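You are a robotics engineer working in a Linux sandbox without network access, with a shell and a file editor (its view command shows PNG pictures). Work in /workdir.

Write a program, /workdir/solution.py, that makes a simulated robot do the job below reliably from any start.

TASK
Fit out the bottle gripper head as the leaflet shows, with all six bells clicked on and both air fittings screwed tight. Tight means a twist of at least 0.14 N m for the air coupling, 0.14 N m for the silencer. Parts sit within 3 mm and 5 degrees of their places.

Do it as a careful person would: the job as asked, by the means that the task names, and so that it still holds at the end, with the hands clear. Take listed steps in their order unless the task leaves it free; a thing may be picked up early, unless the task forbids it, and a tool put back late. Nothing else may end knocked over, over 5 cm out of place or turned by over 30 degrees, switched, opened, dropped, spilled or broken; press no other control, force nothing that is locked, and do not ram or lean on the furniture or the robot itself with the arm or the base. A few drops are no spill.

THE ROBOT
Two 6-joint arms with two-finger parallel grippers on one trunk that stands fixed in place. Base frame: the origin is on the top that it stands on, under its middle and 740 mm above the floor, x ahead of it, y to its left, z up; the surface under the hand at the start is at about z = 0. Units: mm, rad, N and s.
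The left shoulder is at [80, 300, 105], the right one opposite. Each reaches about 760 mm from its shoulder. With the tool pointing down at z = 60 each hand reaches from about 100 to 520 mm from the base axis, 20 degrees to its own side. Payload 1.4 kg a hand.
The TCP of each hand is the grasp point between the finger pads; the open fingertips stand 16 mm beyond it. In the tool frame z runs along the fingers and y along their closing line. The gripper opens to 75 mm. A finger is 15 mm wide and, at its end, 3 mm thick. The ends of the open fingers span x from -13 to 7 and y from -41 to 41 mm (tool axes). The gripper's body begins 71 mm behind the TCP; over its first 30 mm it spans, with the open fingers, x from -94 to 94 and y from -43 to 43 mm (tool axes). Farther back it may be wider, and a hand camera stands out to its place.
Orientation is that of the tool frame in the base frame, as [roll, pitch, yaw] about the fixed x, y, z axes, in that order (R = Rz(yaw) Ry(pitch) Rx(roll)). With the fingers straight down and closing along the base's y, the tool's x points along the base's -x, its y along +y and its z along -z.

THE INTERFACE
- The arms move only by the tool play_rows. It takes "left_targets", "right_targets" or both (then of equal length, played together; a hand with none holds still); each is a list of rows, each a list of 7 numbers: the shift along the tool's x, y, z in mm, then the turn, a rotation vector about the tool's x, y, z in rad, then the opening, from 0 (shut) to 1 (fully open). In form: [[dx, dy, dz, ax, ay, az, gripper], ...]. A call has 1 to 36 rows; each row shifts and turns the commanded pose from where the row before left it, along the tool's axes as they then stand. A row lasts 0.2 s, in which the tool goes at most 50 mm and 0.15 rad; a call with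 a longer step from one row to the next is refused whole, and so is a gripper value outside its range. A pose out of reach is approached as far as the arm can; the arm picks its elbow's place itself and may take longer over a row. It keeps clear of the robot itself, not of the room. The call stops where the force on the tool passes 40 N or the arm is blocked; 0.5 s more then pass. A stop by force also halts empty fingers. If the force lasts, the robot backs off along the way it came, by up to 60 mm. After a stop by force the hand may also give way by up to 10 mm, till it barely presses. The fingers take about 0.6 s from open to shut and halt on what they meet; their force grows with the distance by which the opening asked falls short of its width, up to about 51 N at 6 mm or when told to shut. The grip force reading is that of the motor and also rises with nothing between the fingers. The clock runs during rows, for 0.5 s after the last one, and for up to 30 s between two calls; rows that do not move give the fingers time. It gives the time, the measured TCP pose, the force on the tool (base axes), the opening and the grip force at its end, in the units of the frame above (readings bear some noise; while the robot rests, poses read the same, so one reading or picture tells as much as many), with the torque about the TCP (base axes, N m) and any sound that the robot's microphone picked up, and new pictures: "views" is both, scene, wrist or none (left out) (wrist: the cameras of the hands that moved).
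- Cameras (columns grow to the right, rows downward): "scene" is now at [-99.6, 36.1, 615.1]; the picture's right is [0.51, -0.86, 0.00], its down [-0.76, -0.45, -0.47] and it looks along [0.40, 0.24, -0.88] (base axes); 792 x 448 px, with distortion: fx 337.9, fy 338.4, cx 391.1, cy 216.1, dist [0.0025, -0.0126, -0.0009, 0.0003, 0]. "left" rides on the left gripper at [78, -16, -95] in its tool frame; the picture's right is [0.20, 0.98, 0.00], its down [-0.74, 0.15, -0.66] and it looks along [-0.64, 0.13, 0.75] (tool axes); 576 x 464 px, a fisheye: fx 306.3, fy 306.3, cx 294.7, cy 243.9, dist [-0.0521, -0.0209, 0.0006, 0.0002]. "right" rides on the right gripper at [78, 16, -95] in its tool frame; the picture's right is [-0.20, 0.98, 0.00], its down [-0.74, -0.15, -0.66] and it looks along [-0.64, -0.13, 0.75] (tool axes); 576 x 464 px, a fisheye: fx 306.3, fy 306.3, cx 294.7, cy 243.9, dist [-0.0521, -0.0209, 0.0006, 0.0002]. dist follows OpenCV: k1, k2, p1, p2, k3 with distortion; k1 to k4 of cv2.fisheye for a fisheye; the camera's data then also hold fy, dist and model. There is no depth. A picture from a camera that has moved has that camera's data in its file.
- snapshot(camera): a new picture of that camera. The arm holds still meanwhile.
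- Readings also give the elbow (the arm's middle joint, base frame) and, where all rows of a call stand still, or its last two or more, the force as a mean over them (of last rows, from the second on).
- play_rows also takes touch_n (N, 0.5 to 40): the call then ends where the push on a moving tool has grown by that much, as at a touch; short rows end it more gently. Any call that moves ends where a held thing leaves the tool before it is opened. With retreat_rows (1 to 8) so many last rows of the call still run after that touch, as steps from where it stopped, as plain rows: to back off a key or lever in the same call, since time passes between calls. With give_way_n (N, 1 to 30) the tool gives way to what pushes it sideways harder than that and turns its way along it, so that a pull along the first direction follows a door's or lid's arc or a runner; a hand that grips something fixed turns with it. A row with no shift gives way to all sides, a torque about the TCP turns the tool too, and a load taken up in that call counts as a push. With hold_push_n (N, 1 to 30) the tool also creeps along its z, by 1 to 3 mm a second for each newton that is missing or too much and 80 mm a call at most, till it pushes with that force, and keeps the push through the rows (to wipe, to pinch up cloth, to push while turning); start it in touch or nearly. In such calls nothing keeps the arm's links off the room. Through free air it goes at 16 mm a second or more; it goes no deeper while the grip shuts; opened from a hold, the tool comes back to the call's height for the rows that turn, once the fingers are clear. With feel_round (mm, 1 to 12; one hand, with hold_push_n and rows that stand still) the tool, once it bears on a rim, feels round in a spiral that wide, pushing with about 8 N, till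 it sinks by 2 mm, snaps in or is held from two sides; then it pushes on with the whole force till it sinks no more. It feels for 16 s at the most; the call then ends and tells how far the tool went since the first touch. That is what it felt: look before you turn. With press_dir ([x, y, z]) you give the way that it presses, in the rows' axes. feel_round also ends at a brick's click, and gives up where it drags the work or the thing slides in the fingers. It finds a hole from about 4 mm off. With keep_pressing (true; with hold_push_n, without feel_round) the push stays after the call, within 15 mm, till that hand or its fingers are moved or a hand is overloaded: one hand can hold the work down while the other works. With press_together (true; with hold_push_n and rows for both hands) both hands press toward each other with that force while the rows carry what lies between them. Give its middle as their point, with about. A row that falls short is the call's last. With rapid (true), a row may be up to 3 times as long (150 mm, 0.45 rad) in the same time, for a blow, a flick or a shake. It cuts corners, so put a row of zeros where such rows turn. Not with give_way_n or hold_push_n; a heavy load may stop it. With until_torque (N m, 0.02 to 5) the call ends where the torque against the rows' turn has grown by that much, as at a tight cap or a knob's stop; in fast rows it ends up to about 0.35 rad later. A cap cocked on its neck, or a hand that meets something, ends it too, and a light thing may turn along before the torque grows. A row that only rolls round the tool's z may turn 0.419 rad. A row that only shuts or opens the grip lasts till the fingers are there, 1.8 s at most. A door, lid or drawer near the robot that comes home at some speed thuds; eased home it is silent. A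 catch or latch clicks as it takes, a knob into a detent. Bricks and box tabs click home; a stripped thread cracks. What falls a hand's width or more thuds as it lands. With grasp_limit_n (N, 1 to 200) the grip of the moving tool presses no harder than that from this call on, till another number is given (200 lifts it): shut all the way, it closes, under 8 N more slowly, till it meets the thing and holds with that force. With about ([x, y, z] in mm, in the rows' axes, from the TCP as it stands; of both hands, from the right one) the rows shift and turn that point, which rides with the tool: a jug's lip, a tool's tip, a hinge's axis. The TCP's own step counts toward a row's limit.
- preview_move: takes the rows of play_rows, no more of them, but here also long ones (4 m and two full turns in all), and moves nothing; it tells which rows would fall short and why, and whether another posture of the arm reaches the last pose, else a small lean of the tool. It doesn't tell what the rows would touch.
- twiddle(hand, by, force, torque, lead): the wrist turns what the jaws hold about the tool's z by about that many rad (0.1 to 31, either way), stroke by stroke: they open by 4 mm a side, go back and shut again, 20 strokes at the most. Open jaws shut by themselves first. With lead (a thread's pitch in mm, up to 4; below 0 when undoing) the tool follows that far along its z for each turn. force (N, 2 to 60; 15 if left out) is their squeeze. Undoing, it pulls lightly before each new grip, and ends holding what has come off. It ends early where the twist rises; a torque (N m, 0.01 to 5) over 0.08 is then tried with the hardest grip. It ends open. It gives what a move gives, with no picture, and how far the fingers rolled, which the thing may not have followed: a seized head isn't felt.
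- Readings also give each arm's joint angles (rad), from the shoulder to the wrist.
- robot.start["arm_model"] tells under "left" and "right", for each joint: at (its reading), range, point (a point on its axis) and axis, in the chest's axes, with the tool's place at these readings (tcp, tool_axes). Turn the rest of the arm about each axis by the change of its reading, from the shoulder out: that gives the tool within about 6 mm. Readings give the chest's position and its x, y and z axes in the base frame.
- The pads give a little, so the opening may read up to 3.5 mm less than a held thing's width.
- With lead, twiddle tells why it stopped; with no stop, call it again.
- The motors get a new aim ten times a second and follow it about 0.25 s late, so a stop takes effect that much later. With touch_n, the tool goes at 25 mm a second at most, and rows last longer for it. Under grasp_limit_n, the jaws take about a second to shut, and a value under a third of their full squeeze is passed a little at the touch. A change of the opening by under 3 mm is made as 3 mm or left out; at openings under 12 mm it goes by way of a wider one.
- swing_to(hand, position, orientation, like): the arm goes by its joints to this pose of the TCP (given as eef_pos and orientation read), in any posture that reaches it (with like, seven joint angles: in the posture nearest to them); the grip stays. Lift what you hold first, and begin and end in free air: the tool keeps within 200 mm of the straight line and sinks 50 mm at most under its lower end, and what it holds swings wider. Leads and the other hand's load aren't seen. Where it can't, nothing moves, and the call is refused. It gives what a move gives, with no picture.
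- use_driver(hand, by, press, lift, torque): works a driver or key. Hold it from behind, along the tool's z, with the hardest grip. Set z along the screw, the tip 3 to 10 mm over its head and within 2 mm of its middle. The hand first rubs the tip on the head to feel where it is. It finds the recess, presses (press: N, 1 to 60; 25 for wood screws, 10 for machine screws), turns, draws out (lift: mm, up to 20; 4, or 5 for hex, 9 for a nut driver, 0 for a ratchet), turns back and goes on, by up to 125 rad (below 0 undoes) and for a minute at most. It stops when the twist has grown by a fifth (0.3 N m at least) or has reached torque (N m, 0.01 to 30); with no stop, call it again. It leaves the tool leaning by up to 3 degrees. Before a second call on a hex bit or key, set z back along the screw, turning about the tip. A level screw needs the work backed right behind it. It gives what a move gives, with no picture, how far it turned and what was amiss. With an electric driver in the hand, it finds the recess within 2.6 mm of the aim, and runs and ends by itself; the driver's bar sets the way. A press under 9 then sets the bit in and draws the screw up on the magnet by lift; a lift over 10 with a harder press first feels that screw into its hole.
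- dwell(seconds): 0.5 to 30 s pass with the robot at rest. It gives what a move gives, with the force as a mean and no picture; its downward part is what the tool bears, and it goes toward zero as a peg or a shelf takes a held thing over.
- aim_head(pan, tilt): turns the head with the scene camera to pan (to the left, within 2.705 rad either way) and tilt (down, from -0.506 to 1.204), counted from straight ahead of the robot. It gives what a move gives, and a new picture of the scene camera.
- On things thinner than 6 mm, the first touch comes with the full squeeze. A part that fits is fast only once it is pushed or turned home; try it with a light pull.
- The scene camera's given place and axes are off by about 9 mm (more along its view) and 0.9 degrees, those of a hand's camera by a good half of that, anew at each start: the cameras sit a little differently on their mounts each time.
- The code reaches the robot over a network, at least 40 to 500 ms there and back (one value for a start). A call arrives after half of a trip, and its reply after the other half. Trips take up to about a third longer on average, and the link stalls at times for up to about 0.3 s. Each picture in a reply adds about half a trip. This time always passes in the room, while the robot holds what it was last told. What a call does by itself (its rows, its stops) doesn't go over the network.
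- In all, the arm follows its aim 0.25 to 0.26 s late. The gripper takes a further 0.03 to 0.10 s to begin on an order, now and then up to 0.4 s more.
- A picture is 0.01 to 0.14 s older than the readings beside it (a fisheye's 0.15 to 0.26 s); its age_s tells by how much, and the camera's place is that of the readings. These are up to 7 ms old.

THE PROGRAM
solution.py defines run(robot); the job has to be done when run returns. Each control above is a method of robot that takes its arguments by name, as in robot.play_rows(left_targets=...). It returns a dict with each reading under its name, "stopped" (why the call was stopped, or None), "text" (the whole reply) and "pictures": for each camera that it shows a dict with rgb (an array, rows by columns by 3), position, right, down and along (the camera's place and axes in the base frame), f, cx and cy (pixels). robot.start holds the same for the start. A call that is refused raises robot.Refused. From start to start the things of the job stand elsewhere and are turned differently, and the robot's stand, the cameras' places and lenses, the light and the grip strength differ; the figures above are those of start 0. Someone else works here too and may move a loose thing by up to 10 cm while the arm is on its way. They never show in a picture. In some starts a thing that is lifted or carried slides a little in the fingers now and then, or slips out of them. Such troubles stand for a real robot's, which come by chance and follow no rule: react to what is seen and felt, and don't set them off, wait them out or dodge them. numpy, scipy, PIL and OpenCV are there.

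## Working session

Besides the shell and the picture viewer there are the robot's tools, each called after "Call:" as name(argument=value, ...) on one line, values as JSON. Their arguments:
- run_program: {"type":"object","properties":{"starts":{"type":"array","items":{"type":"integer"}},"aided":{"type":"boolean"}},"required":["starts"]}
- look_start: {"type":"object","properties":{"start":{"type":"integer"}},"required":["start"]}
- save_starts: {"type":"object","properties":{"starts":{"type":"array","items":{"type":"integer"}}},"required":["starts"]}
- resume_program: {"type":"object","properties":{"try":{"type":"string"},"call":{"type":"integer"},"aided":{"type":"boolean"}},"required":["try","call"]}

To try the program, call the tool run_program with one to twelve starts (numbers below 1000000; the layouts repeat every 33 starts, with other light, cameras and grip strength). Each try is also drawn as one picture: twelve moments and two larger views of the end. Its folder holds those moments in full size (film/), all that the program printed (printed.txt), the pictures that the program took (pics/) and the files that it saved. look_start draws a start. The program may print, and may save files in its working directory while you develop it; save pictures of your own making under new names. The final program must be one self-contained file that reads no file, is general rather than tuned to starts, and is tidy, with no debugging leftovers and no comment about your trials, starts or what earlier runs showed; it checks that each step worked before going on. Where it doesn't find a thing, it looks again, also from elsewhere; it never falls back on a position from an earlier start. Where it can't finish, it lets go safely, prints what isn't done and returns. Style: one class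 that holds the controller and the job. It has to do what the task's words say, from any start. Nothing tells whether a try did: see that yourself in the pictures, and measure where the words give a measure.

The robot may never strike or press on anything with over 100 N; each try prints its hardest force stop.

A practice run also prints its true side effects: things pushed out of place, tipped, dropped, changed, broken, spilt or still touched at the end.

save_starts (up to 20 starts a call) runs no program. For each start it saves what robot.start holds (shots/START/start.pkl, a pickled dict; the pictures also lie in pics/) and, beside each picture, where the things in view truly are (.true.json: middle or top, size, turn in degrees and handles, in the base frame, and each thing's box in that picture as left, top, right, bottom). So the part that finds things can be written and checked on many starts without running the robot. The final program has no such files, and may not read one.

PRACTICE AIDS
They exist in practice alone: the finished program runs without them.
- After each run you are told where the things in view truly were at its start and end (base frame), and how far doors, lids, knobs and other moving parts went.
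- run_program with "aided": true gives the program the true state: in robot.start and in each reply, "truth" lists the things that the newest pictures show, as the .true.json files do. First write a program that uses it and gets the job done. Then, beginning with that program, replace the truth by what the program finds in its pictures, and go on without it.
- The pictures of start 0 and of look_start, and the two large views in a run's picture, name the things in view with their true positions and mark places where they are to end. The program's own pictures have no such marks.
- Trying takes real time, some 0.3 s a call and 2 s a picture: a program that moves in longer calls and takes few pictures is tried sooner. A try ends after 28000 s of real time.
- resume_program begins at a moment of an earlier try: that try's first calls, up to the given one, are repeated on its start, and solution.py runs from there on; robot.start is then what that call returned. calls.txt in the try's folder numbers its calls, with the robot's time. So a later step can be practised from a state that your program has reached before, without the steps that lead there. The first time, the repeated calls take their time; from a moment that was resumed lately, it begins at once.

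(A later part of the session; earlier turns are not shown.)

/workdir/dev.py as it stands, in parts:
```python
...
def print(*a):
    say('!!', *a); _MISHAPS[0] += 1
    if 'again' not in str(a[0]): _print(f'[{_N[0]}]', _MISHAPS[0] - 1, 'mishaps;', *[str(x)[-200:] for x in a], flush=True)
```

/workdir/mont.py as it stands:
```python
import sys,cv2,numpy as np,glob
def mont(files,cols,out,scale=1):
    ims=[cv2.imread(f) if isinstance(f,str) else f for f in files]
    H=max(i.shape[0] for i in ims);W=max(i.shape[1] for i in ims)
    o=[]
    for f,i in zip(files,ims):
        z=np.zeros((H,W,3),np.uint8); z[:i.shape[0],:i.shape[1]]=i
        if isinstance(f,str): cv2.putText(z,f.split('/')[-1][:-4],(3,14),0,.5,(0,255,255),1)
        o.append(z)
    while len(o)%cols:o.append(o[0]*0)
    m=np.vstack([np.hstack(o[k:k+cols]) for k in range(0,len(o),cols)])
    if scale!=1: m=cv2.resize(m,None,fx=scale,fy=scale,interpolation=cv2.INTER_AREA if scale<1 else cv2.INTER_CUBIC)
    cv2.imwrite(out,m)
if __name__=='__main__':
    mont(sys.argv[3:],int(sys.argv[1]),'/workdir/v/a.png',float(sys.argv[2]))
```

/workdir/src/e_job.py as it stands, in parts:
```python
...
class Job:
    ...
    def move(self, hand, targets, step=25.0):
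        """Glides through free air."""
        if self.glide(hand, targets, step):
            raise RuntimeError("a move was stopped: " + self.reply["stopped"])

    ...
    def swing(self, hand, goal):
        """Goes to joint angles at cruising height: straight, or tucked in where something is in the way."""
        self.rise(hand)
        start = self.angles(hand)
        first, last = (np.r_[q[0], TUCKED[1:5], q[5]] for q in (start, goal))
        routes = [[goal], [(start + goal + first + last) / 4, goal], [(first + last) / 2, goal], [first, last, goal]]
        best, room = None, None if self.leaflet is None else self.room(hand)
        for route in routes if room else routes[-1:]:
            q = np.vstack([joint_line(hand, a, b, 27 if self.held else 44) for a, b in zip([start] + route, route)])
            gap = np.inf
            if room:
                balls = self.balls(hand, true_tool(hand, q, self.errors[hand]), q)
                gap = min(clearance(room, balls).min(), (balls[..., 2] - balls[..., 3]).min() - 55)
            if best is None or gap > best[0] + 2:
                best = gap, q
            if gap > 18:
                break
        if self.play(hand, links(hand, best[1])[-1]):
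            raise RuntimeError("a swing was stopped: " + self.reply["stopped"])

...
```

```bash
cd /workdir; cat src/g_job.py src/z_run.py; cat build.py ed.py x11.py off.py; cat dev.py
```

```text
    # ------------------------------------------------------------ handling

    def has_room(self, hand, T, opening, room, straight):
        return np.isfinite(self.rate(hand, T[None], opening, room, straight, 0.25)[0])

    def pick(self, plan):
        """Looks at a thing from close by and takes it about as planned; False if it is elsewhere."""
        hand, thing, how, T, opening = plan.hand, plan.thing, plan.how, plan.grip, plan.opening
        kind, planned = thing.kind, thing.pose
        self.rise(hand)
        self.opening[hand] = opening
        self.approach(hand, T, 14, 3 if T[2, 3] < 45 else 4)
        view = self.look(hand)
        self.survey(view)
        fit = fit_part(view, kind, thing.pose, whereabouts(kind, thing.pose, 6), self.room(hand, thing), 0.15)
        say('  pick', fit and (round(float(fit.score), 2), fit.pose[:3, 3] - planned[:3, 3]))  #dev
        if not fit or fit.score < 0.55:
            if thing.tries > 1:
                self.forget(thing)
                self.suspect(middle(thing), 60, 2.0)
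            return False
        thing.pose = right_way_up(view, kind, fit.pose)
        if np.linalg.norm(thing.pose[:3, 3] - planned[:3, 3]) > 15:
            return False
        turn = np.angle((thing.pose[:2, 2] @ [1, 1j]) / (planned[:2, 2] @ [1, 1j])) if np.sin(tilt(planned)) > 0.3 else 0
        T = hinge(2, turn, grip_point(how, thing.pose)) @ pose(-grip_point(how, planned)) @ T
        if not self.has_room(hand, T, opening, self.room(hand, thing), 10):
            return False
        self.move(hand, [above(T, 14), above(T, 6)], 15)
        self.move(hand, [T])
        self.settle(hand, T, 2.0)
        width = self.grip(hand, how.shut)
        say('  grip', width, self.reply[hand + '_finger_force'], twist(inverse(T) @ self.tool(hand))[:3])  #dev
        if not self.holding(hand) or abs(width - how.squash * how.width) > 4:
            raise RuntimeError(f"the fingers missed a {kind}")
        in_hand = inverse(self.tool(hand)) @ thing.pose
        in_hand = in_hand @ hinge(2, np.arctan2(-in_hand[1, 0], in_hand[1, 1]))
        in_hand[1, 3] -= carry(inverse(self.tool(hand)), grip_point(how, thing.pose))[1] + SIDE[hand] * how.aside
        self.held = self.last_taken = Record(kind=kind, pose=in_hand, how=how)
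        self.forget(thing)
        T, away = self.tool(hand), out_from_under(self.plate, middle(thing), PART[kind].radius + 5)
        if away.any():
            self.move(hand, [above(T, 4), pose(away) @ above(T, 6)], 6)
        self.move(hand, [pose(away) @ above(T, 14)])
        return True

    def let_go(self, hand, opening, lift):
        """Opens the fingers and lifts them clear."""
        self.held = None
        self.grip(hand, opening)
        self.move(hand, [above(self.tool(hand), lift)])

    def put_down(self, hand, T):
        """Sets the held part on the table at about this tool pose."""
        kind, opening = self.held.kind, barely_open(self.held.how)
        self.approach(hand, T, 14, 3)
        view = self.look(hand)
        self.see_held(view)
        self.survey(view)
        T = above(T, -carry(T @ self.held.pose, np.vstack(hoops(kind)))[:, 2].min())
        if not self.has_room(hand, T, opening, self.room(hand), 10):
            raise RuntimeError(f"there is no room to set a {kind} down")
        self.move(hand, [above(T, 14), above(T, 6)], 15)
        for _ in range(3):
            self.glide(hand, [above(T, -2)], 4, touch_n=5)
            rep(self, hand, T, 'down')  #dev
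            if self.height(hand, T) < 3.5:
                break
        if self.height(hand, T) > 7:
            raise RuntimeError(f"a {kind} does not come down to the table")
        self.things.append(Record(kind=kind, pose=at_rest(kind, self.tool(hand) @ self.held.pose), distance=300.0, tries=0))
        self.let_go(hand, opening, 14)

    def set_aside(self, hand):
        """Sets the held part down on a free spot: standing if it can, or else lying."""
        kind, tilts = self.held.kind, tilt(leaning(0.0, LEANS) @ self.held.pose)
        lean = LEANS[np.argmin(tilts if tilts.min() < 0.3 else abs(tilts - np.pi / 2) + 0.3 * abs(LEANS))]
        T = set_downs(kind, self.held.pose, self.free_spots(self.held, [hand]), YAWS[::2], leaning(0.0, lean)).reshape(-1, 4, 4)
        self.put_down(hand, T[np.argmin(self.rate(hand, T, wide_open(self.held.how), self.room(hand), 14))])

    # ------------------------------------------------------------ fitting

    def seating(self, hand, place, plate):
        """The tool's pose for the held part seated: upright and turned as now, or as near to that as there is room for."""
        facts, now = PART[self.held.kind], self.tool(hand) @ self.held.pose
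        fix = twist(righted(now) @ inverse(now))[3:]
        T = np.array([hinge(2, yaw) @ pose(turn=unit(fix) * max(tilt(now) - askew, 0)) @ now
                      for askew in np.linspace(0, facts.askew, 4) for yaw in (0, 0.13, -0.13, 0.26, -0.26)])
        T[:, :3, 3] = carry(plate, place + [0, 0, facts.seat])
        T = T @ inverse(self.held.pose)
        cost = self.rate(hand, T, facts.upright.width + 10, self.room(hand, socket=place), facts.depth + 13, 0.25)
        say('  seating', np.isfinite(cost).argmax(), np.isfinite(cost).sum()) if not np.isfinite(cost[0]) else 0  #dev
        return T[np.isfinite(cost).argmax()] if np.isfinite(cost).any() else None

    def line_up(self, hand, place):
        """Brings the held part over its place by eye; gives the tool's pose for the part seated."""
        facts = PART[self.held.kind]
        for _ in range(3):
            view = self.look(hand)
            plate = self.see_plate(view)
            say('  plate', plate is not None and carry(inverse(self.plate) @ plate, place + [0, 0, 50]) - place - [0, 0, 50])  #dev
            self.see_held(view)
            T = self.seating(hand, place, self.plate if plate is None else plate)
            if T is None:
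                self.barred[hand].append(self.angles(hand))
                raise RuntimeError(f"a {self.held.kind} lies amiss in the fingers")
            miss = twist(inverse(self.tool(hand)) @ above(T, facts.depth + 13))
            if np.linalg.norm(miss[:3]) < 8 and np.linalg.norm(miss[3:]) < 0.1:
                break
            self.move(hand, [above(T, facts.depth + 13)])
        for height in 8, 4, 2.5, 1.5:
            self.move(hand, [above(T, facts.depth + height)])
            if height < 8 and np.linalg.norm((self.tool(hand) - T)[:2, 3]) < 1.2:
                break
        rep(self, hand, above(T, facts.depth + 3), 'over')  #dev
        return T

    def height(self, hand, T):
        return self.tool(hand)[2, 3] - T[2, 3]

    def lower(self, hand, T):
        """Lowers the held part gently into its place; False if it catches on the way."""
        facts = PART[self.held.kind]
        for _ in range(5):
            before = self.height(hand, T)
            self.glide(hand, [above(T, max(facts.rest - 2, min(before, facts.depth) - 22))], 5, touch_n=6)
            rep(self, hand, T, 'lower')  #dev
            if not self.holding(hand) or not facts.rest + 2.5 < self.height(hand, T) < before - 1:
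                break
        return self.holding(hand) and self.height(hand, T) < 8

    def insert(self, hand, place, T):
        """Puts the held part in its place, feeling for the way if it catches; gives the tool's seated pose."""
        kind, facts = self.held.kind, PART[self.held.kind]
        self.approach(hand, T, facts.depth + 13, 2)
        for attempt in range(3):
            T = self.line_up(hand, place)
            if self.lower(hand, T):
                return T
            if (attempt or kind != "pin") and self.holding(hand):
                self.play(hand, rest=4, feel_round=4, hold_push_n=8, press_dir=(-T[2, :3]).tolist())
                say(self.reply['text'][-300:]); rep(self, hand, T, 'felt')  #dev
                if self.height(hand, T) < 8:
                    return above(self.tool(hand), -self.height(hand, T))
            if not self.holding(hand):
                break
            self.move(hand, [above(self.tool(hand), facts.depth + 13 - self.height(hand, T))])
        raise RuntimeError(f"a {kind} does not go in")

    def press(self, hand):
        """Pushes down, harder and harder, till something snaps, and takes the push off again."""
        start, pushed = self.tool(hand), 0.0
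        while not self.snapped and pushed < 30 and self.reply[hand + "_wrist_force"][2] < 31:
            step = 3.0 if pushed else 8.0
            if self.play(hand, [above(self.reading(hand), -step)]):
                return
            pushed += step
            rep(self, hand, start, 'press')  #dev
        self.play(hand, [above(self.reading(hand), pushed + self.height(hand, start))])
        rep(self, hand, start, 'eased')  #dev

    def click(self, hand, T):
        """Clicks the held bell on; if the fingers slide on it, presses it home by its funnel."""
        top = above(self.tool(hand) @ self.held.pose, -self.height(hand, T)) @ pose((0, 0, PART["bell"].height))
        self.held = None
        self.press(hand)
        self.let_go(hand, PART["bell"].upright.width + 10, PART["bell"].depth + 6 - self.height(hand, T))
        for _ in range(2):
            if not self.snapped:
                over = pose(top[:3, 3] + [0, 0, 16] - carry(T, (0, 0, PAD))) @ T
                self.opening[hand] = 36
                self.move(hand, [above(over, 5)])
                self.move(hand, [over])
                self.glide(hand, [above(over, -30)], 5, touch_n=6)
                rep(self, hand, over, 'funnel')  #dev
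                self.press(hand)
                self.move(hand, [above(over, 5)])
        return self.snapped

    def tighten(self, hand, poses, idle):
        """Turns on through some poses, one at a time, till the twist shows that the fitting is tight."""
        twists = []
        for T in poses:
            if self.glide(hand, [T]):
                break
            twists.append(self.reply[hand + "_torque"][2] - idle)
            if sum(t > TIGHT for t in twists) >= 2:
                say('  twists', np.array(twists))  #dev
                return True
        say('  twists, all', np.array(twists))  #dev
        return sum(t > 0.7 * TIGHT for t in twists) >= 5

    def screw(self, hand, place, T):
        """Screws the held fitting down in strokes as long as there is room for, and tightens it when it turns stiffly."""
        axis, opening = (T @ self.held.pose)[:3, 3], self.held.how.width + 10
        self.held = None

        def turned(angles, height):
            return hinge(2, angles, axis + [0, 0, height]) @ pose(-axis) @ T

        angles = np.arange(-16, 17) * 0.132
        poses = turned(angles, 0)
        q = self.aim(hand, poses)
        free = leeway(q) > LEEWAY
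        free[free] = clearance(self.room(hand, socket=place), self.balls(hand, poses[free], q[free], opening)) > 4
        last = max([-1, *np.flatnonzero(~free[:15])]) + 1
        stroke = angles[last:min([last + 16, *np.flatnonzero(~free[17:]) + 17])][::-1]
        say('  stroke', stroke[0], stroke[-1])  #dev
        start, total, idle, stiff = 0.0, 0.0, [], False
        self.play(hand, [above(self.reading(hand), -3)])
        while total < 45:
            self.grip(hand, 0, 32 if stiff else 22)
            if stiff:
                steps = np.linspace(start, stroke[-1], 2 * len(stroke) - 1)[2:14]
                if self.tighten(hand, turned(steps, 0), np.clip(np.median(idle or [0.06]), 0, 0.15)):
                    break
                stiff = False
            else:
                stiff = self.glide(hand, turned(stroke[stroke < start], max(3.5 - 0.3 * total, -0.5)), until_torque=0.15)
                rep(self, hand, turned(stroke[-1], 0), 'stroke %.1f' % total)  #dev
                idle += [self.reply[hand + "_torque"][2]] * (not stiff)
                stiff = stiff or idle[-1] > 0.2
            end = twist(self.tool(hand) @ inverse(T))[5]
            total += max(start - end, 0.3)
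            start, height = stroke[0], max(5 - 0.3 * total, 1)
            self.grip(hand, opening)
            self.move(hand, turned(np.r_[stroke[(stroke > end) & (stroke < start)][::-1], start], height))
            self.settle(hand, turned(start, height), 1.5)
        self.let_go(hand, opening, 40)
        return total < 45

    def release(self, hand):
        """Lets go of a part in its socket; a finger in a sleeve opens wide only once it is well over the pin."""
        facts = PART[self.held.kind]
        self.let_go(hand, facts.upright.width + 8, 15)
        self.let_go(hand, facts.upright.width + 22, facts.depth - 8)
        return True

    def perch(self, view, kind, place):
        """The pose in which a picture shows a part at its place, counted from its seat; None if it is not there."""
        plate = self.see_plate(view)
        base, level = (self.plate if plate is None else plate) @ pose(place), PART[kind].seat
        if kind == "pin":
            blue, a = colour_masks(view)["pin"], np.arange(36) * np.pi / 18
            stem = pixels(view, carry(base, [(0, 0, level + z) for z in range(24, 35)]))
            rim = pixels(view, carry(base, np.column_stack([22 * np.cos(a), 22 * np.sin(a), 0 * a + RIM_TOP])))
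            say('  sits', lookup(blue, stem).mean(), lookup(blue, rim).mean())  #dev
            return np.eye(4) if lookup(blue, stem).mean() > 0.6 and lookup(blue, rim).mean() < 0.25 else None
        fits = [fit_part(view, kind, above(base, level + proud), spread([1.2, 1.2, 4], degrees),
                         screens=[(PORT.get(kind, SOCKET), np.array([0, 0, -level - proud]))])
                for proud, degrees in (((1, 4), (11, 6)) if kind == "sleeve" else ((0, 1.5),))]
        fit = max(filter(None, fits), key=lambda fit: fit.score + 0.04 * (fit is fits[0]), default=None)
        say('  sits', fit and (round(float(fit.score), 2), twist(inverse(above(base, level)) @ fit.pose) * [1, 1, 1, 57, 57, 57]))  #dev
        return inverse(above(base, level)) @ fit.pose if fit and fit.score > 0.5 else None

    def tamp(self, place, perch):
        """Pushes a cocked sleeve home by the top of its rim, with the tips of the shut fingers; False if out of reach."""
        rim = np.r_[-17.3 * unit(perch[:2, 2]), PART["sleeve"].height]
        seat = self.plate @ pose(place + [0, 0, PART["sleeve"].seat])
        start, end = carry(seat @ perch, rim), carry(seat, rim - [0, 0, 3])
        tips = (leaning(YAWS, LEANS[2:, None]) @ pose((0, 0, PAD - 15))).reshape(-1, 4, 4)
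        costs = {hand: self.rate(hand, pose(end) @ tips, 0, self.room(hand, socket=place), 26, 0.4) for hand in SIDE}
        hand = min(SIDE, key=lambda hand: costs[hand].min() + 20 * (hand != self.working))
        if not np.isfinite(costs[hand].min()):
            return False
        self.take_over(hand)
        self.opening[hand] = 0
        first, last = pose([start, end]) @ tips[costs[hand].argmin()]
        self.approach(hand, first, 14, 2)
        self.settle(hand, above(first, 4), 1.2)
        self.glide(hand, [first, last], 3, touch_n=12)
        rep(self, hand, last, 'tamp')  #dev
        self.move(hand, [above(self.tool(hand), 12)])
        self.opening[hand] = 27
        self.move(hand, self.ascents(hand, self.tool(hand)[None], 0)[0, 4:5])
        return True

    def sits(self, view, kind, place):
        """Whether a picture shows a part in its place, after pushing it home if it is a cocked sleeve."""
        T = self.perch(view, kind, place)
        for _ in range(3):
            if kind == "sleeve" and T is not None and misfit(T) > 0.55 and self.tamp(place, T):
                T = self.perch(self.look(self.working), kind, place)
        return T is not None and misfit(T) < 0.9

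    def sits_from_above(self, kind, place):
        view = self.vantage(carry(self.plate, place + [0, 0, 100]))
        return view and self.sits(view, kind, place)

    def things_at(self, kind, place):
        """The parts of a kind that are taken for loose, but lie in or on a place."""
        spot = carry(self.plate, place)
        return [thing for thing in self.things if thing.kind == kind and np.linalg.norm((middle(thing) - spot)[:2]) < 30]

    def tick_off(self, kind, place):
        """Counts a part as mounted."""
        if kind in PORTS:
            self.fitted.append(kind)
        else:
            self.stages[[socket is place for socket in SOCKETS].index(True)] += 1
        self.forget(*self.things_at(kind, place))

    def mount(self, hand, place, T):
        """Puts the held part in its place, makes it fast and checks it."""
        kind, self.snapped = self.held.kind, False
        T = self.insert(hand, place, T)
        fast = self.screw(hand, place, T) if kind in PORTS else self.click(hand, T) if kind == "bell" else self.release(hand)
        if not (fast and (self.sits(self.look(hand), kind, place) or self.sits_from_above(kind, place))):
            if not (fast and kind in PORTS):
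                raise RuntimeError(f"a {kind} does not sit fast in its place")
            print(f"Not done for sure: the {kind} is tight, but is not seen to sit right.")
        self.tick_off(kind, place)

    # ------------------------------------------------------------ the leaflet's steps

    def dropped_in(self, kind, places):
        """Looks whether pins or sleeves already sit in some open sockets, and counts those that do."""
        count = len(self.open_places(kind))
        for place in places if kind in ("pin", "sleeve") else ():
            if self.sits_from_above(kind, place):
                self.tick_off(kind, place)
        return len(self.open_places(kind)) < count

    def advance(self, kind):
        """Does one carry toward mounting a part of this kind, or looks for one."""
        self.search()
        checkpoint(self)  #dev
        if self.dropped_in(kind, [place for place in self.open_places(kind) if self.things_at(kind, place)]):
            return
        plan = self.plan(kind)
        if plan is None:
            say(kind, 'no plan, missing', self.missing(kind)); things(self)  #dev
            self.dropped_in(kind, self.open_places(kind))
            self.park()
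            self.unseen[:] = 1
            self.barred = {hand: [] for hand in SIDE}
        elif plan.hand != self.working or plan.hand not in self.calibrated:
            self.take_over(plan.hand)
        else:
            say(kind, plan.hand, 'cost %.1f' % plan.cost, plan.thing.pose[:3, 3].round(), int(np.degrees(tilt(plan.thing.pose))), '->', plan.goal[:3, 3].round() if plan.place is None else plan.place, 'lean', int(np.degrees(np.arccos(-plan.grip[2, 2]))), 't', self.reply['time'])  #dev
            plan.thing.tries += 1
            if self.pick(plan):
                if plan.place is None:
                    self.put_down(plan.hand, plan.goal)
                else:
                    self.mount(plan.hand, plan.place, plan.goal)

    def recover(self):
        """After a mishap: lifts the hand clear, and sets down what it has or looks for what it has lost."""
        hand = self.working
        self.play(hand, rest=2)
        if self.held and not self.holding(hand):
            self.held = None
            self.unseen[:] = 0.5
        if not self.held:
            self.grip(hand, self.reply[hand + "_width"] + 12)
        near = self.tool(hand)[:3, 3] * [1, 1, 0]
        clear = above(self.tool(hand), 25)
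        if clear[2, 3] < CRUISING and leeway(self.aim(hand, clear)) > 0:
            self.glide(hand, [clear])
        self.rise(hand)
        if not self.held and self.last_taken and self.grip(hand, self.last_taken.how.shut) > self.opening[hand] + 1.2:
            self.held = self.last_taken
        if self.held:
            self.set_aside(hand)
        else:
            self.grip(hand, 45)
            self.suspect(near, 150, 2.0)
            self.inspect(near)

    def attempt(self, step, *arguments):
        """Does a step, after recovering from the last one if that went amiss."""
        try:
            if self.troubled and self.working and self.leaflet is not None:
                self.recover()
            self.troubled = False
            step(*arguments)
        except (RuntimeError, ValueError, self.robot.Refused) as mishap:
            isinstance(mishap, ValueError) and say('!! ', _tb.format_exc())  #dev
            print("Trying again:", mishap)
            self.troubled = True

    def persist(self, step):
        """Tries a step till it goes well, a few times at most."""
        for _ in range(4):
            self.attempt(step)
            if not self.troubled:
                return True
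        return False

    def fit_all(self, kind):
        """Mounts all parts of a kind; False if that fails time and again."""
        fruitless = 0
        while self.open_places(kind) and fruitless < 30:
            count = len(self.open_places(kind))
            self.attempt(self.advance, kind)
            fruitless = 0 if len(self.open_places(kind)) < count else fruitless + 1
        return not self.open_places(kind)

    def work(self):
        undone = list(PART)
        if self.persist(self.find_workplace):
            things(self)  #dev
            while undone and self.fit_all(undone[0]):
                undone.pop(0)
            self.persist(self.park)
        print("Not done: " + ", ".join(undone) if undone else "The head is fitted out.")


def run(robot):
    Job(robot).work()
"""build.py [final] [exp=file] [from=run:call]"""
import sys,glob,pickle,zlib,base64
def build(args):
    src=''.join(open(f).read() for f in sorted(glob.glob('/workdir/src/*.py')))
    if 'final' in args: return ''.join(l for l in src.splitlines(True) if not l.rstrip().endswith('#dev'))
    o=dict(a.split('=') for a in args if '=' in a); first,state=0,''
    if 'from' in o:
        r,c=o['from'].split(':'); first=int(c); S=pickle.load(open(glob.glob(f'/workdir/runs/{r}*/log.pkl')[0],'rb'))[1]
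        if first not in S: print(sorted(S))
        state=base64.b64encode(zlib.compress(S[first])).decode()
    src+=f'\n_FIRST={first}\n_STATE={state!r}\n_OUT={o.get("out","")!r}\n_CAP={o.get("cap",3000)}\n_MOST={o.get("most",25)}\n'+open('/workdir/dev.py').read()
    if 'exp' in o: src+=open('/workdir/'+o['exp']).read()
    return src
if __name__=='__main__':
    s=build(sys.argv[1:]); compile(s,'solution.py','exec'); open('/workdir/solution.py','w').write(s)
def sub(f,a,b,n=1):
    s=open('/workdir/src/'+f).read(); assert s.count(a)>=1,(f,a); assert n==0 or s.count(a)==n,(f,a,s.count(a)); open('/workdir/src/'+f,'w').write(s.replace(a,b))
def cut(f,a,b,new):
    s=open('/workdir/src/'+f).read(); i=s.index(a); j=s.index(b,i) if b else len(s); open('/workdir/src/'+f,'w').write(s[:i]+new+s[j:])

_rng = np.random.default_rng(int(_tm.time() * 1e6) % 2 ** 31)
_pick, _play, _look = Job.pick, Job.play, Job.look
_DROP = [None]
def _pick2(self, plan):
    ok = _pick(self, plan)
    _DROP[0] = int(_rng.integers(1, 21)) if ok and _rng.uniform() < 0.2 else None
    return ok
def _look2(self, hand):
    _DROP[0] = None
    return _look(self, hand)
def _play2(self, hand, poses=(), rest=0, **options):
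    if _DROP[0] is not None and self.held and not options:
        if len(poses) >= _DROP[0]:
            k, _DROP[0] = _DROP[0], None
            _play(self, hand, poses[:k]); keep = self.opening[hand]
            self.grip(hand, self.held.how.width + (9 if self.held.how.aside else 14)); self.play(hand, rest=2); self.grip(hand, keep)
            say('  DROPPED', self.held.kind, self.tool(hand)[:3, 3].round(), 'over plate' if over_plate(self.plate, self.tool(hand)[:3, 3]) else '')
            self.reply['stopped'] = 'injected drop'
            return 'injected drop'
        _DROP[0] -= len(poses)
    return _play(self, hand, poses, rest, **options)
Job.pick, Job.play, Job.look = _pick2, _play2, _look2
"""offline: exec the dev build, rebuild views from a run"""
import build,pickle,sys
exec(build.build(['out=/tmp/']))
from tools import *
from mont import mont
def job_at(L,S,n):
    class R: start=L[n][2]; Refused=ValueError
    job=Job(R); job.__dict__.update(pickle.loads(S[max(k for k in S if k<=n)])); return job
def view_at(L,S,n):
    job=job_at(L,S,n); h=list(L[n][2]['pictures'])[0]; v=_develop(pic(L,n)); v.n=n; v.hand=h; v.angles=job.angles(h)
    v.pose=job.tool(h)@camera_mount(h,job.errors[h]); cover_gripper(v,job.tool(h),job.reply[h+'_width']); return job,v
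def draw(v,fits,k=2,half=None):
    im=cv2.resize(np.clip(v.rgb,0,255).astype(np.uint8)[:,:,::-1],None,fx=k,fy=k,interpolation=cv2.INTER_CUBIC)
    for f in fits:
        if f is None: continue
        for u,h in zip(f.uv,f.hits): cv2.circle(im,tuple(np.rint((u+.5)*k-.5).astype(int).tolist()),1,(0,255,0) if h else (255,0,255),-1)
    if half:
        c=(fits[0].uv.min(0)+fits[0].uv.max(0))/2*k; im=cv2.getRectSubPix(im,(2*half,2*half),tuple(c.tolist()))
    return im
print=_print


# ================= development hooks =================
import pickle as _pk, time as _tm, base64 as _b64, zlib as _zl, os as _os, traceback as _tb
np.set_printoptions(precision=2, suppress=True, linewidth=190)
_LOG = []
_N = [_FIRST]
_VIEW = [None]
_FITS = []
_MISHAPS = [0]
def say(*a):
    print(f'[{_N[0]}]', *a, flush=True)
def _flush():
    v = _VIEW[0]
    if v is not None and _FITS:
        im = cv2.resize(np.clip(v.rgb, 0, 255).astype(np.uint8)[:, :, ::-1], None, fx=2, fy=2, interpolation=cv2.INTER_CUBIC)
        for uv, hits, score in _FITS:
            if score < .45: continue
            for u, h in zip(uv, hits):
                cv2.circle(im, tuple(np.rint((u + .5) * 2 - .5).astype(int).tolist()), 1, (0, 255, 0) if h else (255, 0, 255), -1)
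            cv2.putText(im, '%.2f' % score, tuple((uv.mean(0) * 2).astype(int).tolist()), 0, .5, (255, 255, 0), 1)
        cv2.imwrite(f'{_OUT}fit{v.n:04d}.jpg', im, [1, 80])
    _FITS.clear()
_develop = develop
def develop(p):
    _flush(); v = _develop(p); v.n = _N[0]; _VIEW[0] = v; return v
_locate = locate
def locate(view, *a):
    f = _locate(view, *a)
    if f is not None: _FITS.append((f.uv, f.hits, f.score))
    return f
class Spy:
    def __init__(s, r): s.r = r; s.start = r.start; s.Refused = r.Refused; s.keep('start', {}, r.start)
    def keep(s, name, k, rep):
        d = {a: b for a, b in rep.items() if a != 'pictures'}
        d['pictures'] = {c: {a: b for a, b in p.items() if a != 'rgb'} for c, p in (rep.get('pictures') or {}).items()}
        _LOG.append((_N[0], name, k, d))
    def __getattr__(s, name):
        def f(**k):
            _N[0] += 1
            if _LOG[-1][3]['time'] > _CAP or _MISHAPS[0] > _MOST: raise KeyError('cap')
            rep = getattr(s.r, name)(**k); s.keep(name, k, rep)
            if rep.get('stopped') and 'changed by as much' not in rep['stopped']: say('stopped:', rep['stopped'][:150])
            if rep.get('heard') and rep['heard']!='snap': say('heard:', rep['heard'])
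            return rep
        return f
_STATES = {}
def checkpoint(job):
    _STATES[_N[0]] = _pk.dumps({k: v for k, v in job.__dict__.items() if k not in ('robot', 'reply')})
def run(robot):
    job = Job(Spy(robot)); t = _tm.process_time(); t0 = _tm.time()
    if _STATE: job.__dict__.update(_pk.loads(_zl.decompress(_b64.b64decode(_STATE)))); Job.find_workplace = lambda s: None
    try:
        (globals().get('experiment') or Job.work)(job)
    except Exception:
        print(_tb.format_exc())
    finally:
        _flush()
        _pk.dump((_LOG, _STATES), open(_OUT + 'log.pkl', 'wb'))
        say('cpu %.0f wall %.0f sim %.0f' % (_tm.process_time() - t, _tm.time() - t0, job.reply['time']))
def things(job):
    for k in PART: say(k,[(*t.pose[:3,3].round().astype(int).tolist(),int(np.degrees(tilt(t.pose))),int(t.distance)) for t in job.things if t.kind==k])
def arms(job,h):
    e=job.errors[h]; s=np.sqrt(np.diag(job.doubt[h])); k=np.r_[[57.3]*6,1,1,1,[57.3]*3,1,1,1,[57.3]*7]
    say(h,e*k,'\n   +-',s*k)
def rep(job,h,T,tag=''):
    r=job.reply; t=job.tool(h)
    say('  ',tag,'off',(t[:3,3]-T[:3,3]).round(1),np.degrees(twist(t@inverse(T))[3:]).round(1),'F',r[h+'_wrist_force'],'Mz',r[h+'_torque'][2],'w',r[h+'_width'],r[h+'_finger_force'],r.get('heard') or '','T' if r['stopped'] else '')
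_out = open(_OUT + 'say.txt', 'w')
_print = print
def say(*a):
    _print(f'[{_N[0]}]', *a, file=_out, flush=True)
def print(*a):
    say('!!', *a); _MISHAPS[0] += 1
    if 'again' not in str(a[0]): _print(f'[{_N[0]}]', _MISHAPS[0] - 1, 'mishaps;', *[str(x)[-200:] for x in a], flush=True)
```

```bash
cd /workdir; cp -r src src_bak8; ls runs/023_start35 | head -20; grep -E 'DROP' runs/023_*/say.txt | awk '{print $1,$3,$4,$5,$6,$7,$8,$9}' | sed 's/runs.023_start//; s/.say.txt//' | column -c 200; cat tools.py mm.py crop.py; cat /tmp/k4.py /tmp/a3.py
```

```text
calls.txt
film
film.png
fit0005.jpg
fit0006.jpg
fit0008.jpg
fit0010.jpg
fit0012.jpg
fit0014.jpg
fit0016.jpg
fit0018.jpg
fit0020.jpg
fit0022.jpg
fit0024.jpg
fit0027.jpg
fit0035.jpg
fit0044.jpg
fit0049.jpg
fit0051.jpg
fit0053.jpg
import glob,pickle,cv2,numpy as np,os
def rundir(r): return (glob.glob(f'/workdir/runs/{r}') or glob.glob(f'/workdir/runs/{r}*'))[0]
def load(r):
    d=rundir(r); L,S=pickle.load(open(d+'/log.pkl','rb'))
    files=sorted(glob.glob(d+'/pics/*.png'),key=lambda f:int(os.path.basename(f).split('_')[0]))
    pics=[(n,c,p) for n,name,k,rep in L[1:] for c,p in rep['pictures'].items()]
    for (n,c,p),f in zip(pics[::-1],files[::-1]):
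        assert c in f,(n,c,f); p['file']=f
    return {n:(name,k,rep) for n,name,k,rep in L},S
def pic(L,n):
    p=dict(list(L[n][2]['pictures'].values())[0]); p['rgb']=cv2.imread(p['file'])[:,:,::-1].copy(); return p
"""mm.py cols half run:call[r] ... crops round the red/any part near the tool"""
import sys,os
from tools import *
from mont import mont
cols=int(sys.argv[1]); box=eval(sys.argv[2]); ims=[]
for a in sys.argv[3:]:
    r,n=a.split(':'); raw=n.endswith('r'); n=int(n.rstrip('r')); L,_=load(r); f=f'{rundir(r)}/fit{n:04d}.jpg'
    im=cv2.imread(f) if os.path.exists(f) and not raw else cv2.resize(pic(L,n)['rgb'][:,:,::-1],None,fx=2,fy=2,interpolation=cv2.INTER_CUBIC)
    im=im[box[0]:box[1],box[2]:box[3]].copy(); cv2.putText(im,a[4:],(3,16),0,.5,(0,255,255),2); ims.append(im)
mont(ims,cols,'/workdir/v/a.png')
import sys,os
from tools import *
from mont import mont
run=rundir(sys.argv[1]); cols=int(sys.argv[2]); mode=sys.argv[3]; L,_=load(sys.argv[1])
ims=[]
for n in sys.argv[4:]:
    raw=n.endswith('r'); n=int(n.rstrip('r'))
    f=f'{run}/fit{n:04d}.jpg'
    im=cv2.imread(f) if os.path.exists(f) and not raw else cv2.resize(pic(L,n)['rgb'][:,:,::-1],None,fx=2,fy=2,interpolation=cv2.INTER_CUBIC)
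    if mode=='c': im=im[200:600,370:770].copy()
    elif mode=='m': im=cv2.resize(im[60:760,200:960],None,fx=.6,fy=.6,interpolation=cv2.INTER_AREA)
    else: im=cv2.resize(im,None,fx=.5,fy=.5,interpolation=cv2.INTER_AREA)
    cv2.putText(im,str(n),(3,16),0,.6,(0,255,255),2); ims.append(im)
mont(ims,cols,'/workdir/v/a.png')
import os; os.chdir('/workdir'); import sys; sys.path.insert(0,'/workdir')
exec(open('p1.py').read().split("if __name__")[0])
for r in sys.argv[1:]:
    L,S=load(r); job=job_at(L,S,min(S)); job.working=None; print(r,*virtual(job),flush=True)
import os; os.environ['OMP_NUM_THREADS']=os.environ['OPENBLAS_NUM_THREADS']='1'
os.chdir('/workdir'); import sys; sys.path.insert(0,'/workdir')
exec(open('off.py').read())
import time
def show(job,p):
    if p is None: return print('  none')
    q=job.aim(p.hand,job.ascents(p.hand,p.grip[None],14)[0])
    print('  ',p.hand,'cost %.1f'%p.cost,p.thing.pose[:3,3].round(),'lean',int(np.degrees(np.arccos(-p.grip[2,2]))),'q',q[0],'gap',body_gap(p.hand,q,p.opening).round(),'->',p.place if p.place is not None else (p.goal[:3,3].round(),int(np.degrees(tilt(p.goal@inverse(p.grip)@p.thing.pose)))))
for run,n,kind in (('022_start7',419,'bell'),('022_start7',487,'bell'),('022_start29',123,'pin'),('022_start29',500,'coupling'),('022_start29',500,'bell'),('022_start30',476,'coupling'),('022_start18',145,'pin'),('022_start18',182,'pin'),('022_start18',282,'pin'),('022_start18',298,'pin')):
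    L,S=load(run); job=job_at(L,S,n); job.barred={h:[] for h in SIDE}; print(run,n,kind)
    if not job.open_places(kind): continue
    t=time.time(); show(job,job.plan(kind)); print('   %.1fs'%(time.time()-t))
for side in (0,1):
    T=hinge(1,1.97,(0,0,19)); print(on_flange('pin',T,lying_grips('pin',T,LEANS))[:,side])bash: column: command not found
```

```bash
cd /workdir; grep -E 'DROP' runs/023_*/say.txt | sed 's/runs.023_start//; s/.say.txt//; s/DROPPED//; s/  */ /g' | paste - - - ; cat p1.py | head -60
```

```text
33:[172] pin [295. 143. 170.] over plate	34:[53] pin [ 358. -297. 160.] over plate	34:[225] pin [ 361. -426. 165.] 
34:[244] pin [ 357. -247. 149.] over plate	34:[272] pin [ 359. -577. 180.] 	35:[113] pin [266. 274. 185.] over plate
40:[146] pin [ 709. -172. 116.] 	51:[54] pin [ 262. -557. 81.] 	51:[267] sleeve [ 235. -756. 109.] 
51:[345] bell [ 338. -143. 161.] over plate	51:[384] bell [ 475. -109. 68.] 	51:[541] bell [346. -96. 124.] over plate
51:[574] bell [ 405. -299. 163.] 	51:[611] bell [ 291. -560. 163.] 	51:[667] coupling [ 373. -263. 163.] over plate
52:[112] pin [280. -42. 170.] 	52:[148] pin [319. 95. 165.] over plate	54:[85] pin [524. -99. 81.] 
54:[125] pin [ 417. -502. 160.] 	54:[143] pin [ 381. -178. 163.] over plate	54:[160] pin [362. -78. 174.] 
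54:[357] sleeve [ 589. -342. 121.] 	54:[502] bell [182. -36. 196.] 	55:[113] pin [ 341. -467. 160.] 
55:[370] sleeve [ 654. -445. 140.] 	61:[32] pin [346. 83. 158.] over plate	61:[92] pin [ 361. -161. 168.] 
61:[110] pin [284. 67. 158.] over plate	62:[158] pin [ 334. -400. 172.] 	62:[207] pin [ 286. -553. 162.] 
62:[225] pin [ 242. -560. 162.] 	62:[273] pin [ 262. -352. 168.] 	62:[374] sleeve [ 265. -562. 166.] 
62:[435] sleeve [ 396. -511. 163.] 	62:[546] bell [351. 277. 143.] 	64:[324] bell [235. -13. 163.] 
64:[473] bell [340. 228. 158.] 	64:[555] bell [ 324. -534. 162.] 	64:[575] bell [ 365. -528. 123.] 
64:[599] bell [ 340. -536. 154.] 	64:[653] coupling [ 316. -528. 140.] 	65:[29] pin [383. -28. 161.] over plate
65:[89] pin [352. -67. 108.] over plate	65:[109] pin [ 511. -427. 118.] 	65:[132] pin [ 624. -402. 140.] 
65:[183] pin [ 410. -334. 163.] 	65:[275] pin [ 302. -351. 141.] 	65:[488] pin [ 302. -350. 160.] 
65:[505] pin [ 365. -423. 101.] 	65:[525] pin [ 361. -408. 136.] 	65:[560] pin [ 287. -495. 153.] 
import os; os.environ['OMP_NUM_THREADS']=os.environ['OPENBLAS_NUM_THREADS']='1'
exec(open('off.py').read())
import time
def virtual(job,verbose=False):
    out=[]; t=time.time(); n=0; slow=0
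    for kind in PART:
        k=0
        while job.open_places(kind):
            t1=time.time(); p=job.plan(kind); slow=max(slow,time.time()-t1); k+=1; n+=1
            if p is None or k>12:
                out.append(f'STUCK {kind} {[t.pose[:3,3].round().tolist() for t in job.things if t.kind==kind]}'); 
                job.things=[t for t in job.things if t.kind!=kind]
                if kind in LAYERS: job.stages=[LAYERS.index(kind)+1]*6
                else: job.fitted.append(kind)
                break
            job.working=p.hand; th=p.thing; job.things=[t for t in job.things if t is not th]
            lean=int(np.degrees(np.arccos(-p.grip[2,2])))
            if p.place is None:
                rest=p.goal@inverse(p.grip)@th.pose
                if tilt(rest)<.7: rest=pose(rest[:3,3]*[1,1,0])
                job.things.append(Record(kind=th.kind,pose=rest,distance=300,tries=0))
                if verbose or th.kind in LAYERS or p.cost>30: out.append(f'{th.kind[:2]}{p.hand[0]}{th.pose[:2,3].astype(int).tolist()}>{rest[:2,3].astype(int).tolist()}{"" if standing(rest) else "ly"} l{lean} c{p.cost:.0f}')
            else:
                if kind in PORTS: job.fitted.append(kind)
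                else: job.stages[[s is p.place for s in SOCKETS].index(True)]+=1
                if verbose or p.cost>12: out.append(f'{kind[:2]}{p.hand[0]}{th.pose[:2,3].astype(int).tolist()} l{lean} c{p.cost:.0f}')
    return n,round(time.time()-t),round(slow,1),'; '.join(out)
if __name__=='__main__':
  for s in sys.argv[1:]:
    L,S=load(f'015_start{s}'); job=job_at(L,S,max(L)); print(s,*virtual(job),flush=True)
```

```bash
cd /workdir; ls runs | sed 's/_start.*//' | uniq -c | tail -12 | paste -s; for r in 020 021 022; do for d in runs/${r}_*; do echo "$d: $(grep '!!' $d/say.txt | sed 's/!! //; s/Trying again: //; s/a move was stopped: //; s/a swing was stopped: //' | cut -c1-48 | head -9 | tr '\n' ';')"; done; done | sed 's/runs.//'
```

```text
      1 012	      2 013	     12 014	     12 015	      6 016	      3 017	     12 018	      2 019	      2 020	     12 021	     12 022	     12 023
020_start5: 
020_start7: 
021_start10: [668] The head is fitted out.;
021_start11: [253] a sleeve does not sit fast in its place;[291] the robot is in its own way;[332] the fingers missed a sleeve;[344] the fingers missed a sleeve;[356] the fingers missed a sleeve;[373] the fingers missed a sleeve;[385] the fingers missed a sleeve;[392] Not done: sleeve, bell, coupling, silencer;
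021_start13: [640] The head is fitted out.;
021_start14: [256] a sleeve does not sit fast in its place;[666] The head is fitted out.;
021_start15: [107] a pin lies amiss in the fingers;[129] a pin lies amiss in the fingers;[151] a pin lies amiss in the fingers;[173] a pin lies amiss in the fingers;[195] a pin lies amiss in the fingers;[217] a pin lies amiss in the fingers;[391] a sleeve does not sit fast in its place;[490] the fingers missed a sleeve;[907] The head is fitted out.;
021_start16: [68] stopped in row 9 (right hand): the held thi;[158] the fingers missed a pin;[176] stopped in row 4 (right hand): the held th;[422] stopped in row 4 (left hand): the held thi;[438] stopped in row 6 (left hand): the held thi;[641] stopped in row 14 (left hand): the held th;[751] The head is fitted out.;
021_start17: [128] a pin lies amiss in the fingers;[150] a pin lies amiss in the fingers;[172] a pin lies amiss in the fingers;[194] a pin lies amiss in the fingers;[217] a pin lies amiss in the fingers;[239] a pin lies amiss in the fingers;[261] a pin lies amiss in the fingers;[284] a pin lies amiss in the fingers;[306] a pin lies amiss in the fingers;
021_start27: [325] a sleeve does not sit fast in its place;[341] the fingers missed a sleeve;[353] the fingers missed a sleeve;[365] the fingers missed a sleeve;[377] the fingers missed a sleeve;[389] the fingers missed a sleeve;[401] the fingers missed a sleeve;[413] the fingers missed a sleeve;[425] the fingers missed a sleeve;
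021_start3: [276] the robot is in its own way;[627] The head is fitted out.;
021_start4: [293] a sleeve does not sit fast in its place;[342] the fingers missed a sleeve;[354] the fingers missed a sleeve;[366] the fingers missed a sleeve;[378] the fingers missed a sleeve;[390] the fingers missed a sleeve;[402] the fingers missed a sleeve;[414] the fingers missed a sleeve;[426] the fingers missed a sleeve;
021_start7: [312] a sleeve does not sit fast in its place;[370] the fingers missed a sleeve;[395] the fingers missed a sleeve;[411] the fingers missed a sleeve;[423] the fingers missed a sleeve;[433] stopped in row 4 (right hand): the force o;[446] the fingers missed a sleeve;[459] the fingers missed a sleeve;[475] the fingers missed a sleeve;
021_start9: [116] stopped in row 5 (right hand): the held th;[536] stopped in row 5 (right hand): the held th;[728] The head is fitted out.;
022_start17: [683] The head is fitted out.;
022_start18: [139] stopped in row 9 (right hand): the held th;[154] the fingers missed a pin;[172] the fingers missed a pin;[193] the fingers missed a pin;[214] the fingers missed a pin;[230] the fingers missed a pin;[246] the fingers missed a pin;[257] stopped in row 1 (right hand): the held th;[316] Not done: pin, sleeve, bell, coupling, sil;
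022_start20: [641] The head is fitted out.;
022_start22: [768] The head is fitted out.;
022_start23: [619] The head is fitted out.;
022_start24: [69] stopped in row 3 (right hand): the held thi;[321] stopped in row 4 (right hand): the held th;[478] stopped in row 11 (right hand): the held t;[493] stopped in row 11 (right hand): the held t;[749] The head is fitted out.;
022_start25: [128] stopped in row 3 (right hand): the held th;[441] stopped in row 5 (left hand): the held thi;[485] a bell does not come down to the table;[488] stopped in row 5 (left hand): the held thi;[730] The head is fitted out.;
022_start26: [343] stopped in row 5 (left hand): the held thi;[401] stopped in row 5 (left hand): the held thi;[689] The head is fitted out.;
022_start28: [287] a pose is out of reach;[300] a cocked sleeve is out of reach;[306] a cocked sleeve is out of reach;[312] a cocked sleeve is out of reach;[318] a cocked sleeve is out of reach;[324] a cocked sleeve is out of reach;[330] a cocked sleeve is out of reach;[336] a cocked sleeve is out of reach;[342] a cocked sleeve is out of reach;
022_start29: [128] the robot is in its own way;[143] the robot is in its own way;[151] the robot is in its own way;[165] the robot is in its own way;[504] the robot is in its own way;[712] The head is fitted out.;
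022_start30: [480] the robot is in its own way;[495] stopped in row 11 (left hand): the held th;[659] The head is fitted out.;
022_start7: [424] the robot is in its own way;[491] the robot is in its own way;[501] the robot is in its own way;[511] the robot is in its own way;[523] the robot is in its own way;[533] the robot is in its own way;[543] the robot is in its own way;[553] the robot is in its own way;[564] the robot is in its own way;
```

```bash
cd /workdir; for s in 33:172:200 52:148:190 61:92:135 65:29:100; do IFS=: read r a b <<< $s; echo "== $r"; awk -F'[][]' -v a=$a -v b=$b '$2>=a && $2<=b' runs/023_start$r/say.txt | grep -vE ' (lower|over|down|plate|held|sits|grip) ' | cut -c1-150 | head -22; done
```

```text
== 33
[172] !! Trying again: a swing was stopped: injected drop
[176] search [211.  57.  20.] 2.0 {'pin': 1}
[177] search [524. -87.  20.] 2.0 {'pin': 1}
[179] search [490. -17.  20.] 2.0 {'pin': 1}
[181] search [312. 132.  70.] 2.0 {'pin': 1}
[183]   tumbled pin False (np.float64(0.2564102564102564), array([237.55, 190.17,  96.5 ]), np.float64(123.05289494977563))
[183]   tumbled pin False (np.float64(0.7666666666666667), array([255.95, 184.42,  73.14]), np.float64(120.8298896149447))
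[183] pin no plan, missing 0
[183] pin [(256, 184, 73, 120, 132)]
[183] sleeve [(424, 248, 0, 0, 180), (309, -229, 0, 0, 371), (166, 150, -2, 0, 276), (277, -44, -1, 0, 192), (239, -129, 1, 0, 398), (515, -53, 0, 0, 
[183] bell [(454, 728, 0, 0, 347), (182, 703, 1, 0, 354), (81, 469, -1, 0, 787), (361, 452, 1, 0, 393), (242, 478, 0, 0, 230), (257, 596, 1, 0, 286)]
[183] coupling [(422, 625, 12, 89, 375)]
[183] silencer [(468, 248, 13, 90, 322)]
[186] pin no plan, missing 0
[186] pin [(256, 184, 73, 120, 132)]
[186] sleeve [(424, 248, 0, 0, 180), (309, -229, 0, 0, 371), (166, 150, -2, 0, 276), (277, -44, -1, 0, 192), (239, -129, 1, 0, 398), (515, -53, 0, 0, 
[186] bell [(454, 728, 0, 0, 347), (182, 703, 1, 0, 354), (81, 469, -1, 0, 787), (361, 452, 1, 0, 393), (242, 478, 0, 0, 230), (257, 596, 1, 0, 286)]
[186] coupling [(422, 625, 12, 89, 375)]
[186] silencer [(468, 248, 13, 90, 322)]
[189] pin no plan, missing 0
[189] pin [(256, 184, 73, 120, 132)]
[189] sleeve [(424, 248, 0, 0, 180), (309, -229, 0, 0, 371), (166, 150, -2, 0, 276), (277, -44, -1, 0, 192), (239, -129, 1, 0, 398), (515, -53, 0, 0, 
== 52
[148] !! Trying again: a swing was stopped: injected drop
[152] search [339.  18.  20.] 2.0 {'pin': 1}
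[153] search [444.  53.  20.] 2.0 {'pin': 1}
[155]   tumbled pin None (np.float64(0.5283018867924528), array([339.31, 168.96,  60.76]), np.float64(19.291563861887994))
[155] search [409. 193.  20.] 2.0 {'pin': 1}
[157]   tumbled pin False None
[157]   tumbled pin False None
[157]   tumbled pin False None
[157]   tumbled pin False (np.float64(0.7843137254901961), array([333.13, 250.96,  65.24]), np.float64(21.37749933357674))
[157] pin left cost 0.6 [333. 251.  65.] 21 -> [364. 493.  34.] lean 20 t 311.6
[160]   pick (0.62, array([ 2.73,  4.57, -6.14]))
[160] pin left cost -3.0 [336. 256.  59.] 1 -> [41.26 82.52  0.  ] lean 9 t 318.7
[164]   pick (0.68, array([-1.17, -1.73,  3.08]))
[167] !! Trying again: the fingers missed a pin
[173] pin left cost 1.0 [335. 254.  62.] 2 -> [41.26 82.52  0.  ] lean 9 t 333.1
[176]   pick (0.68, array([-0.83, -0.75,  1.42]))
[179] !! Trying again: the fingers missed a pin
[185] pin left cost 5.0 [334. 253.  64.] 3 -> [41.26 82.52  0.  ] lean 9 t 347.0
[188]   pick (0.65, array([1.04, 0.83, 1.1 ]))
== 61
[92]   DROPPED pin [ 361. -161.  168.] 
[92] !! Trying again: a swing was stopped: injected drop
[98]   tumbled pin 0.7107692307692308 (np.float64(1.0), array([ 403.01, -127.2 ,   13.44]), np.float64(26.658519106908024))
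[98] pin right cost -10.7 [ 461. -102.   -1.] 0 -> [-41.26 -82.52   0.  ] lean 9 t 208.0
[101]   pick (0.97, array([-0.76, -2.67,  2.  ]))
[110] !! Trying again: a swing was stopped: injected drop
[114] search [279. -74.  20.] 2.0 {'pin': 1}
[115] search [416. 103.  20.] 2.0 {'pin': 1}
[117]   tumbled pin False (np.float64(0.55), array([314.82,  94.33,  76.33]), np.float64(166.11634007933645))
[117]   tumbled pin False (np.float64(0.23728813559322035), array([337.26,  74.42,  87.97]), np.float64(114.67022287425092))
[117] search [348. -38.  20.] 2.0 {'pin': 1}
[119] search [306. 120.  70.] 2.0 {'pin': 1}
[122]   tumbled pin None (np.float64(1.0), array([301.57, 137.79,  31.73]), np.float64(0.7817690462512284))
[123] pin right cost -10.7 [ 422. -278.   -0.] 0 -> [-41.26 -82.52   0.  ] lean 9 t 261.1
[126]   pick (0.97, array([-1.05,  0.35,  0.83]))
== 65
[29] !! Trying again: a swing was stopped: injected drop
[33] search [457. -55.  20.] 2.0 {'pin': 1}
[34] pin right cost -9.9 [ 282. -535.   -0.] 0 -> [41.26 82.52  0.  ] lean 20 t 81.5
[37]   pick (0.97, array([-0.97, -0.06,  1.89]))
[54] pin right cost -9.4 [ 256. -400.   -1.] 0 -> [-41.26  82.52   0.  ] lean 9 t 115.0
[58]   pick (0.98, array([0.85, 0.17, 1.73]))
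[75] pin right cost -9.3 [ 274. -289.    0.] 0 -> [41.26  0.    0.  ] lean 9 t 147.8
[79]   pick (0.97, array([-0.16,  0.37, -0.15]))
[89] !! Trying again: a move was stopped: injected drop
[95] search [457. -55.  20.] 2.0 {'pin': 1}
[96] search [422. -90.  20.] 2.0 {'pin': 1}
[98]   tumbled pin None (np.float64(0.9625), array([351.89, -65.92,  65.7 ]), np.float64(38.65484235814218))
[98] pin right cost -7.8 [ 515. -428.   -0.] 0 -> [ 41.26 -82.52   0.  ] lean 9 t 183.2
```

```bash
cd /workdir; rm -f v/a.png; python3 mm.py 3 "(60,560,280,780)" 023_start33:183 023_start52:157 023_start61:98 023_start65:98 023_start35:125 023_start52:164; python3 -c "
import cv2; im=cv2.imread('v/a.png'); print(im.shape)"
```

```text
(1000, 1500, 3)
```

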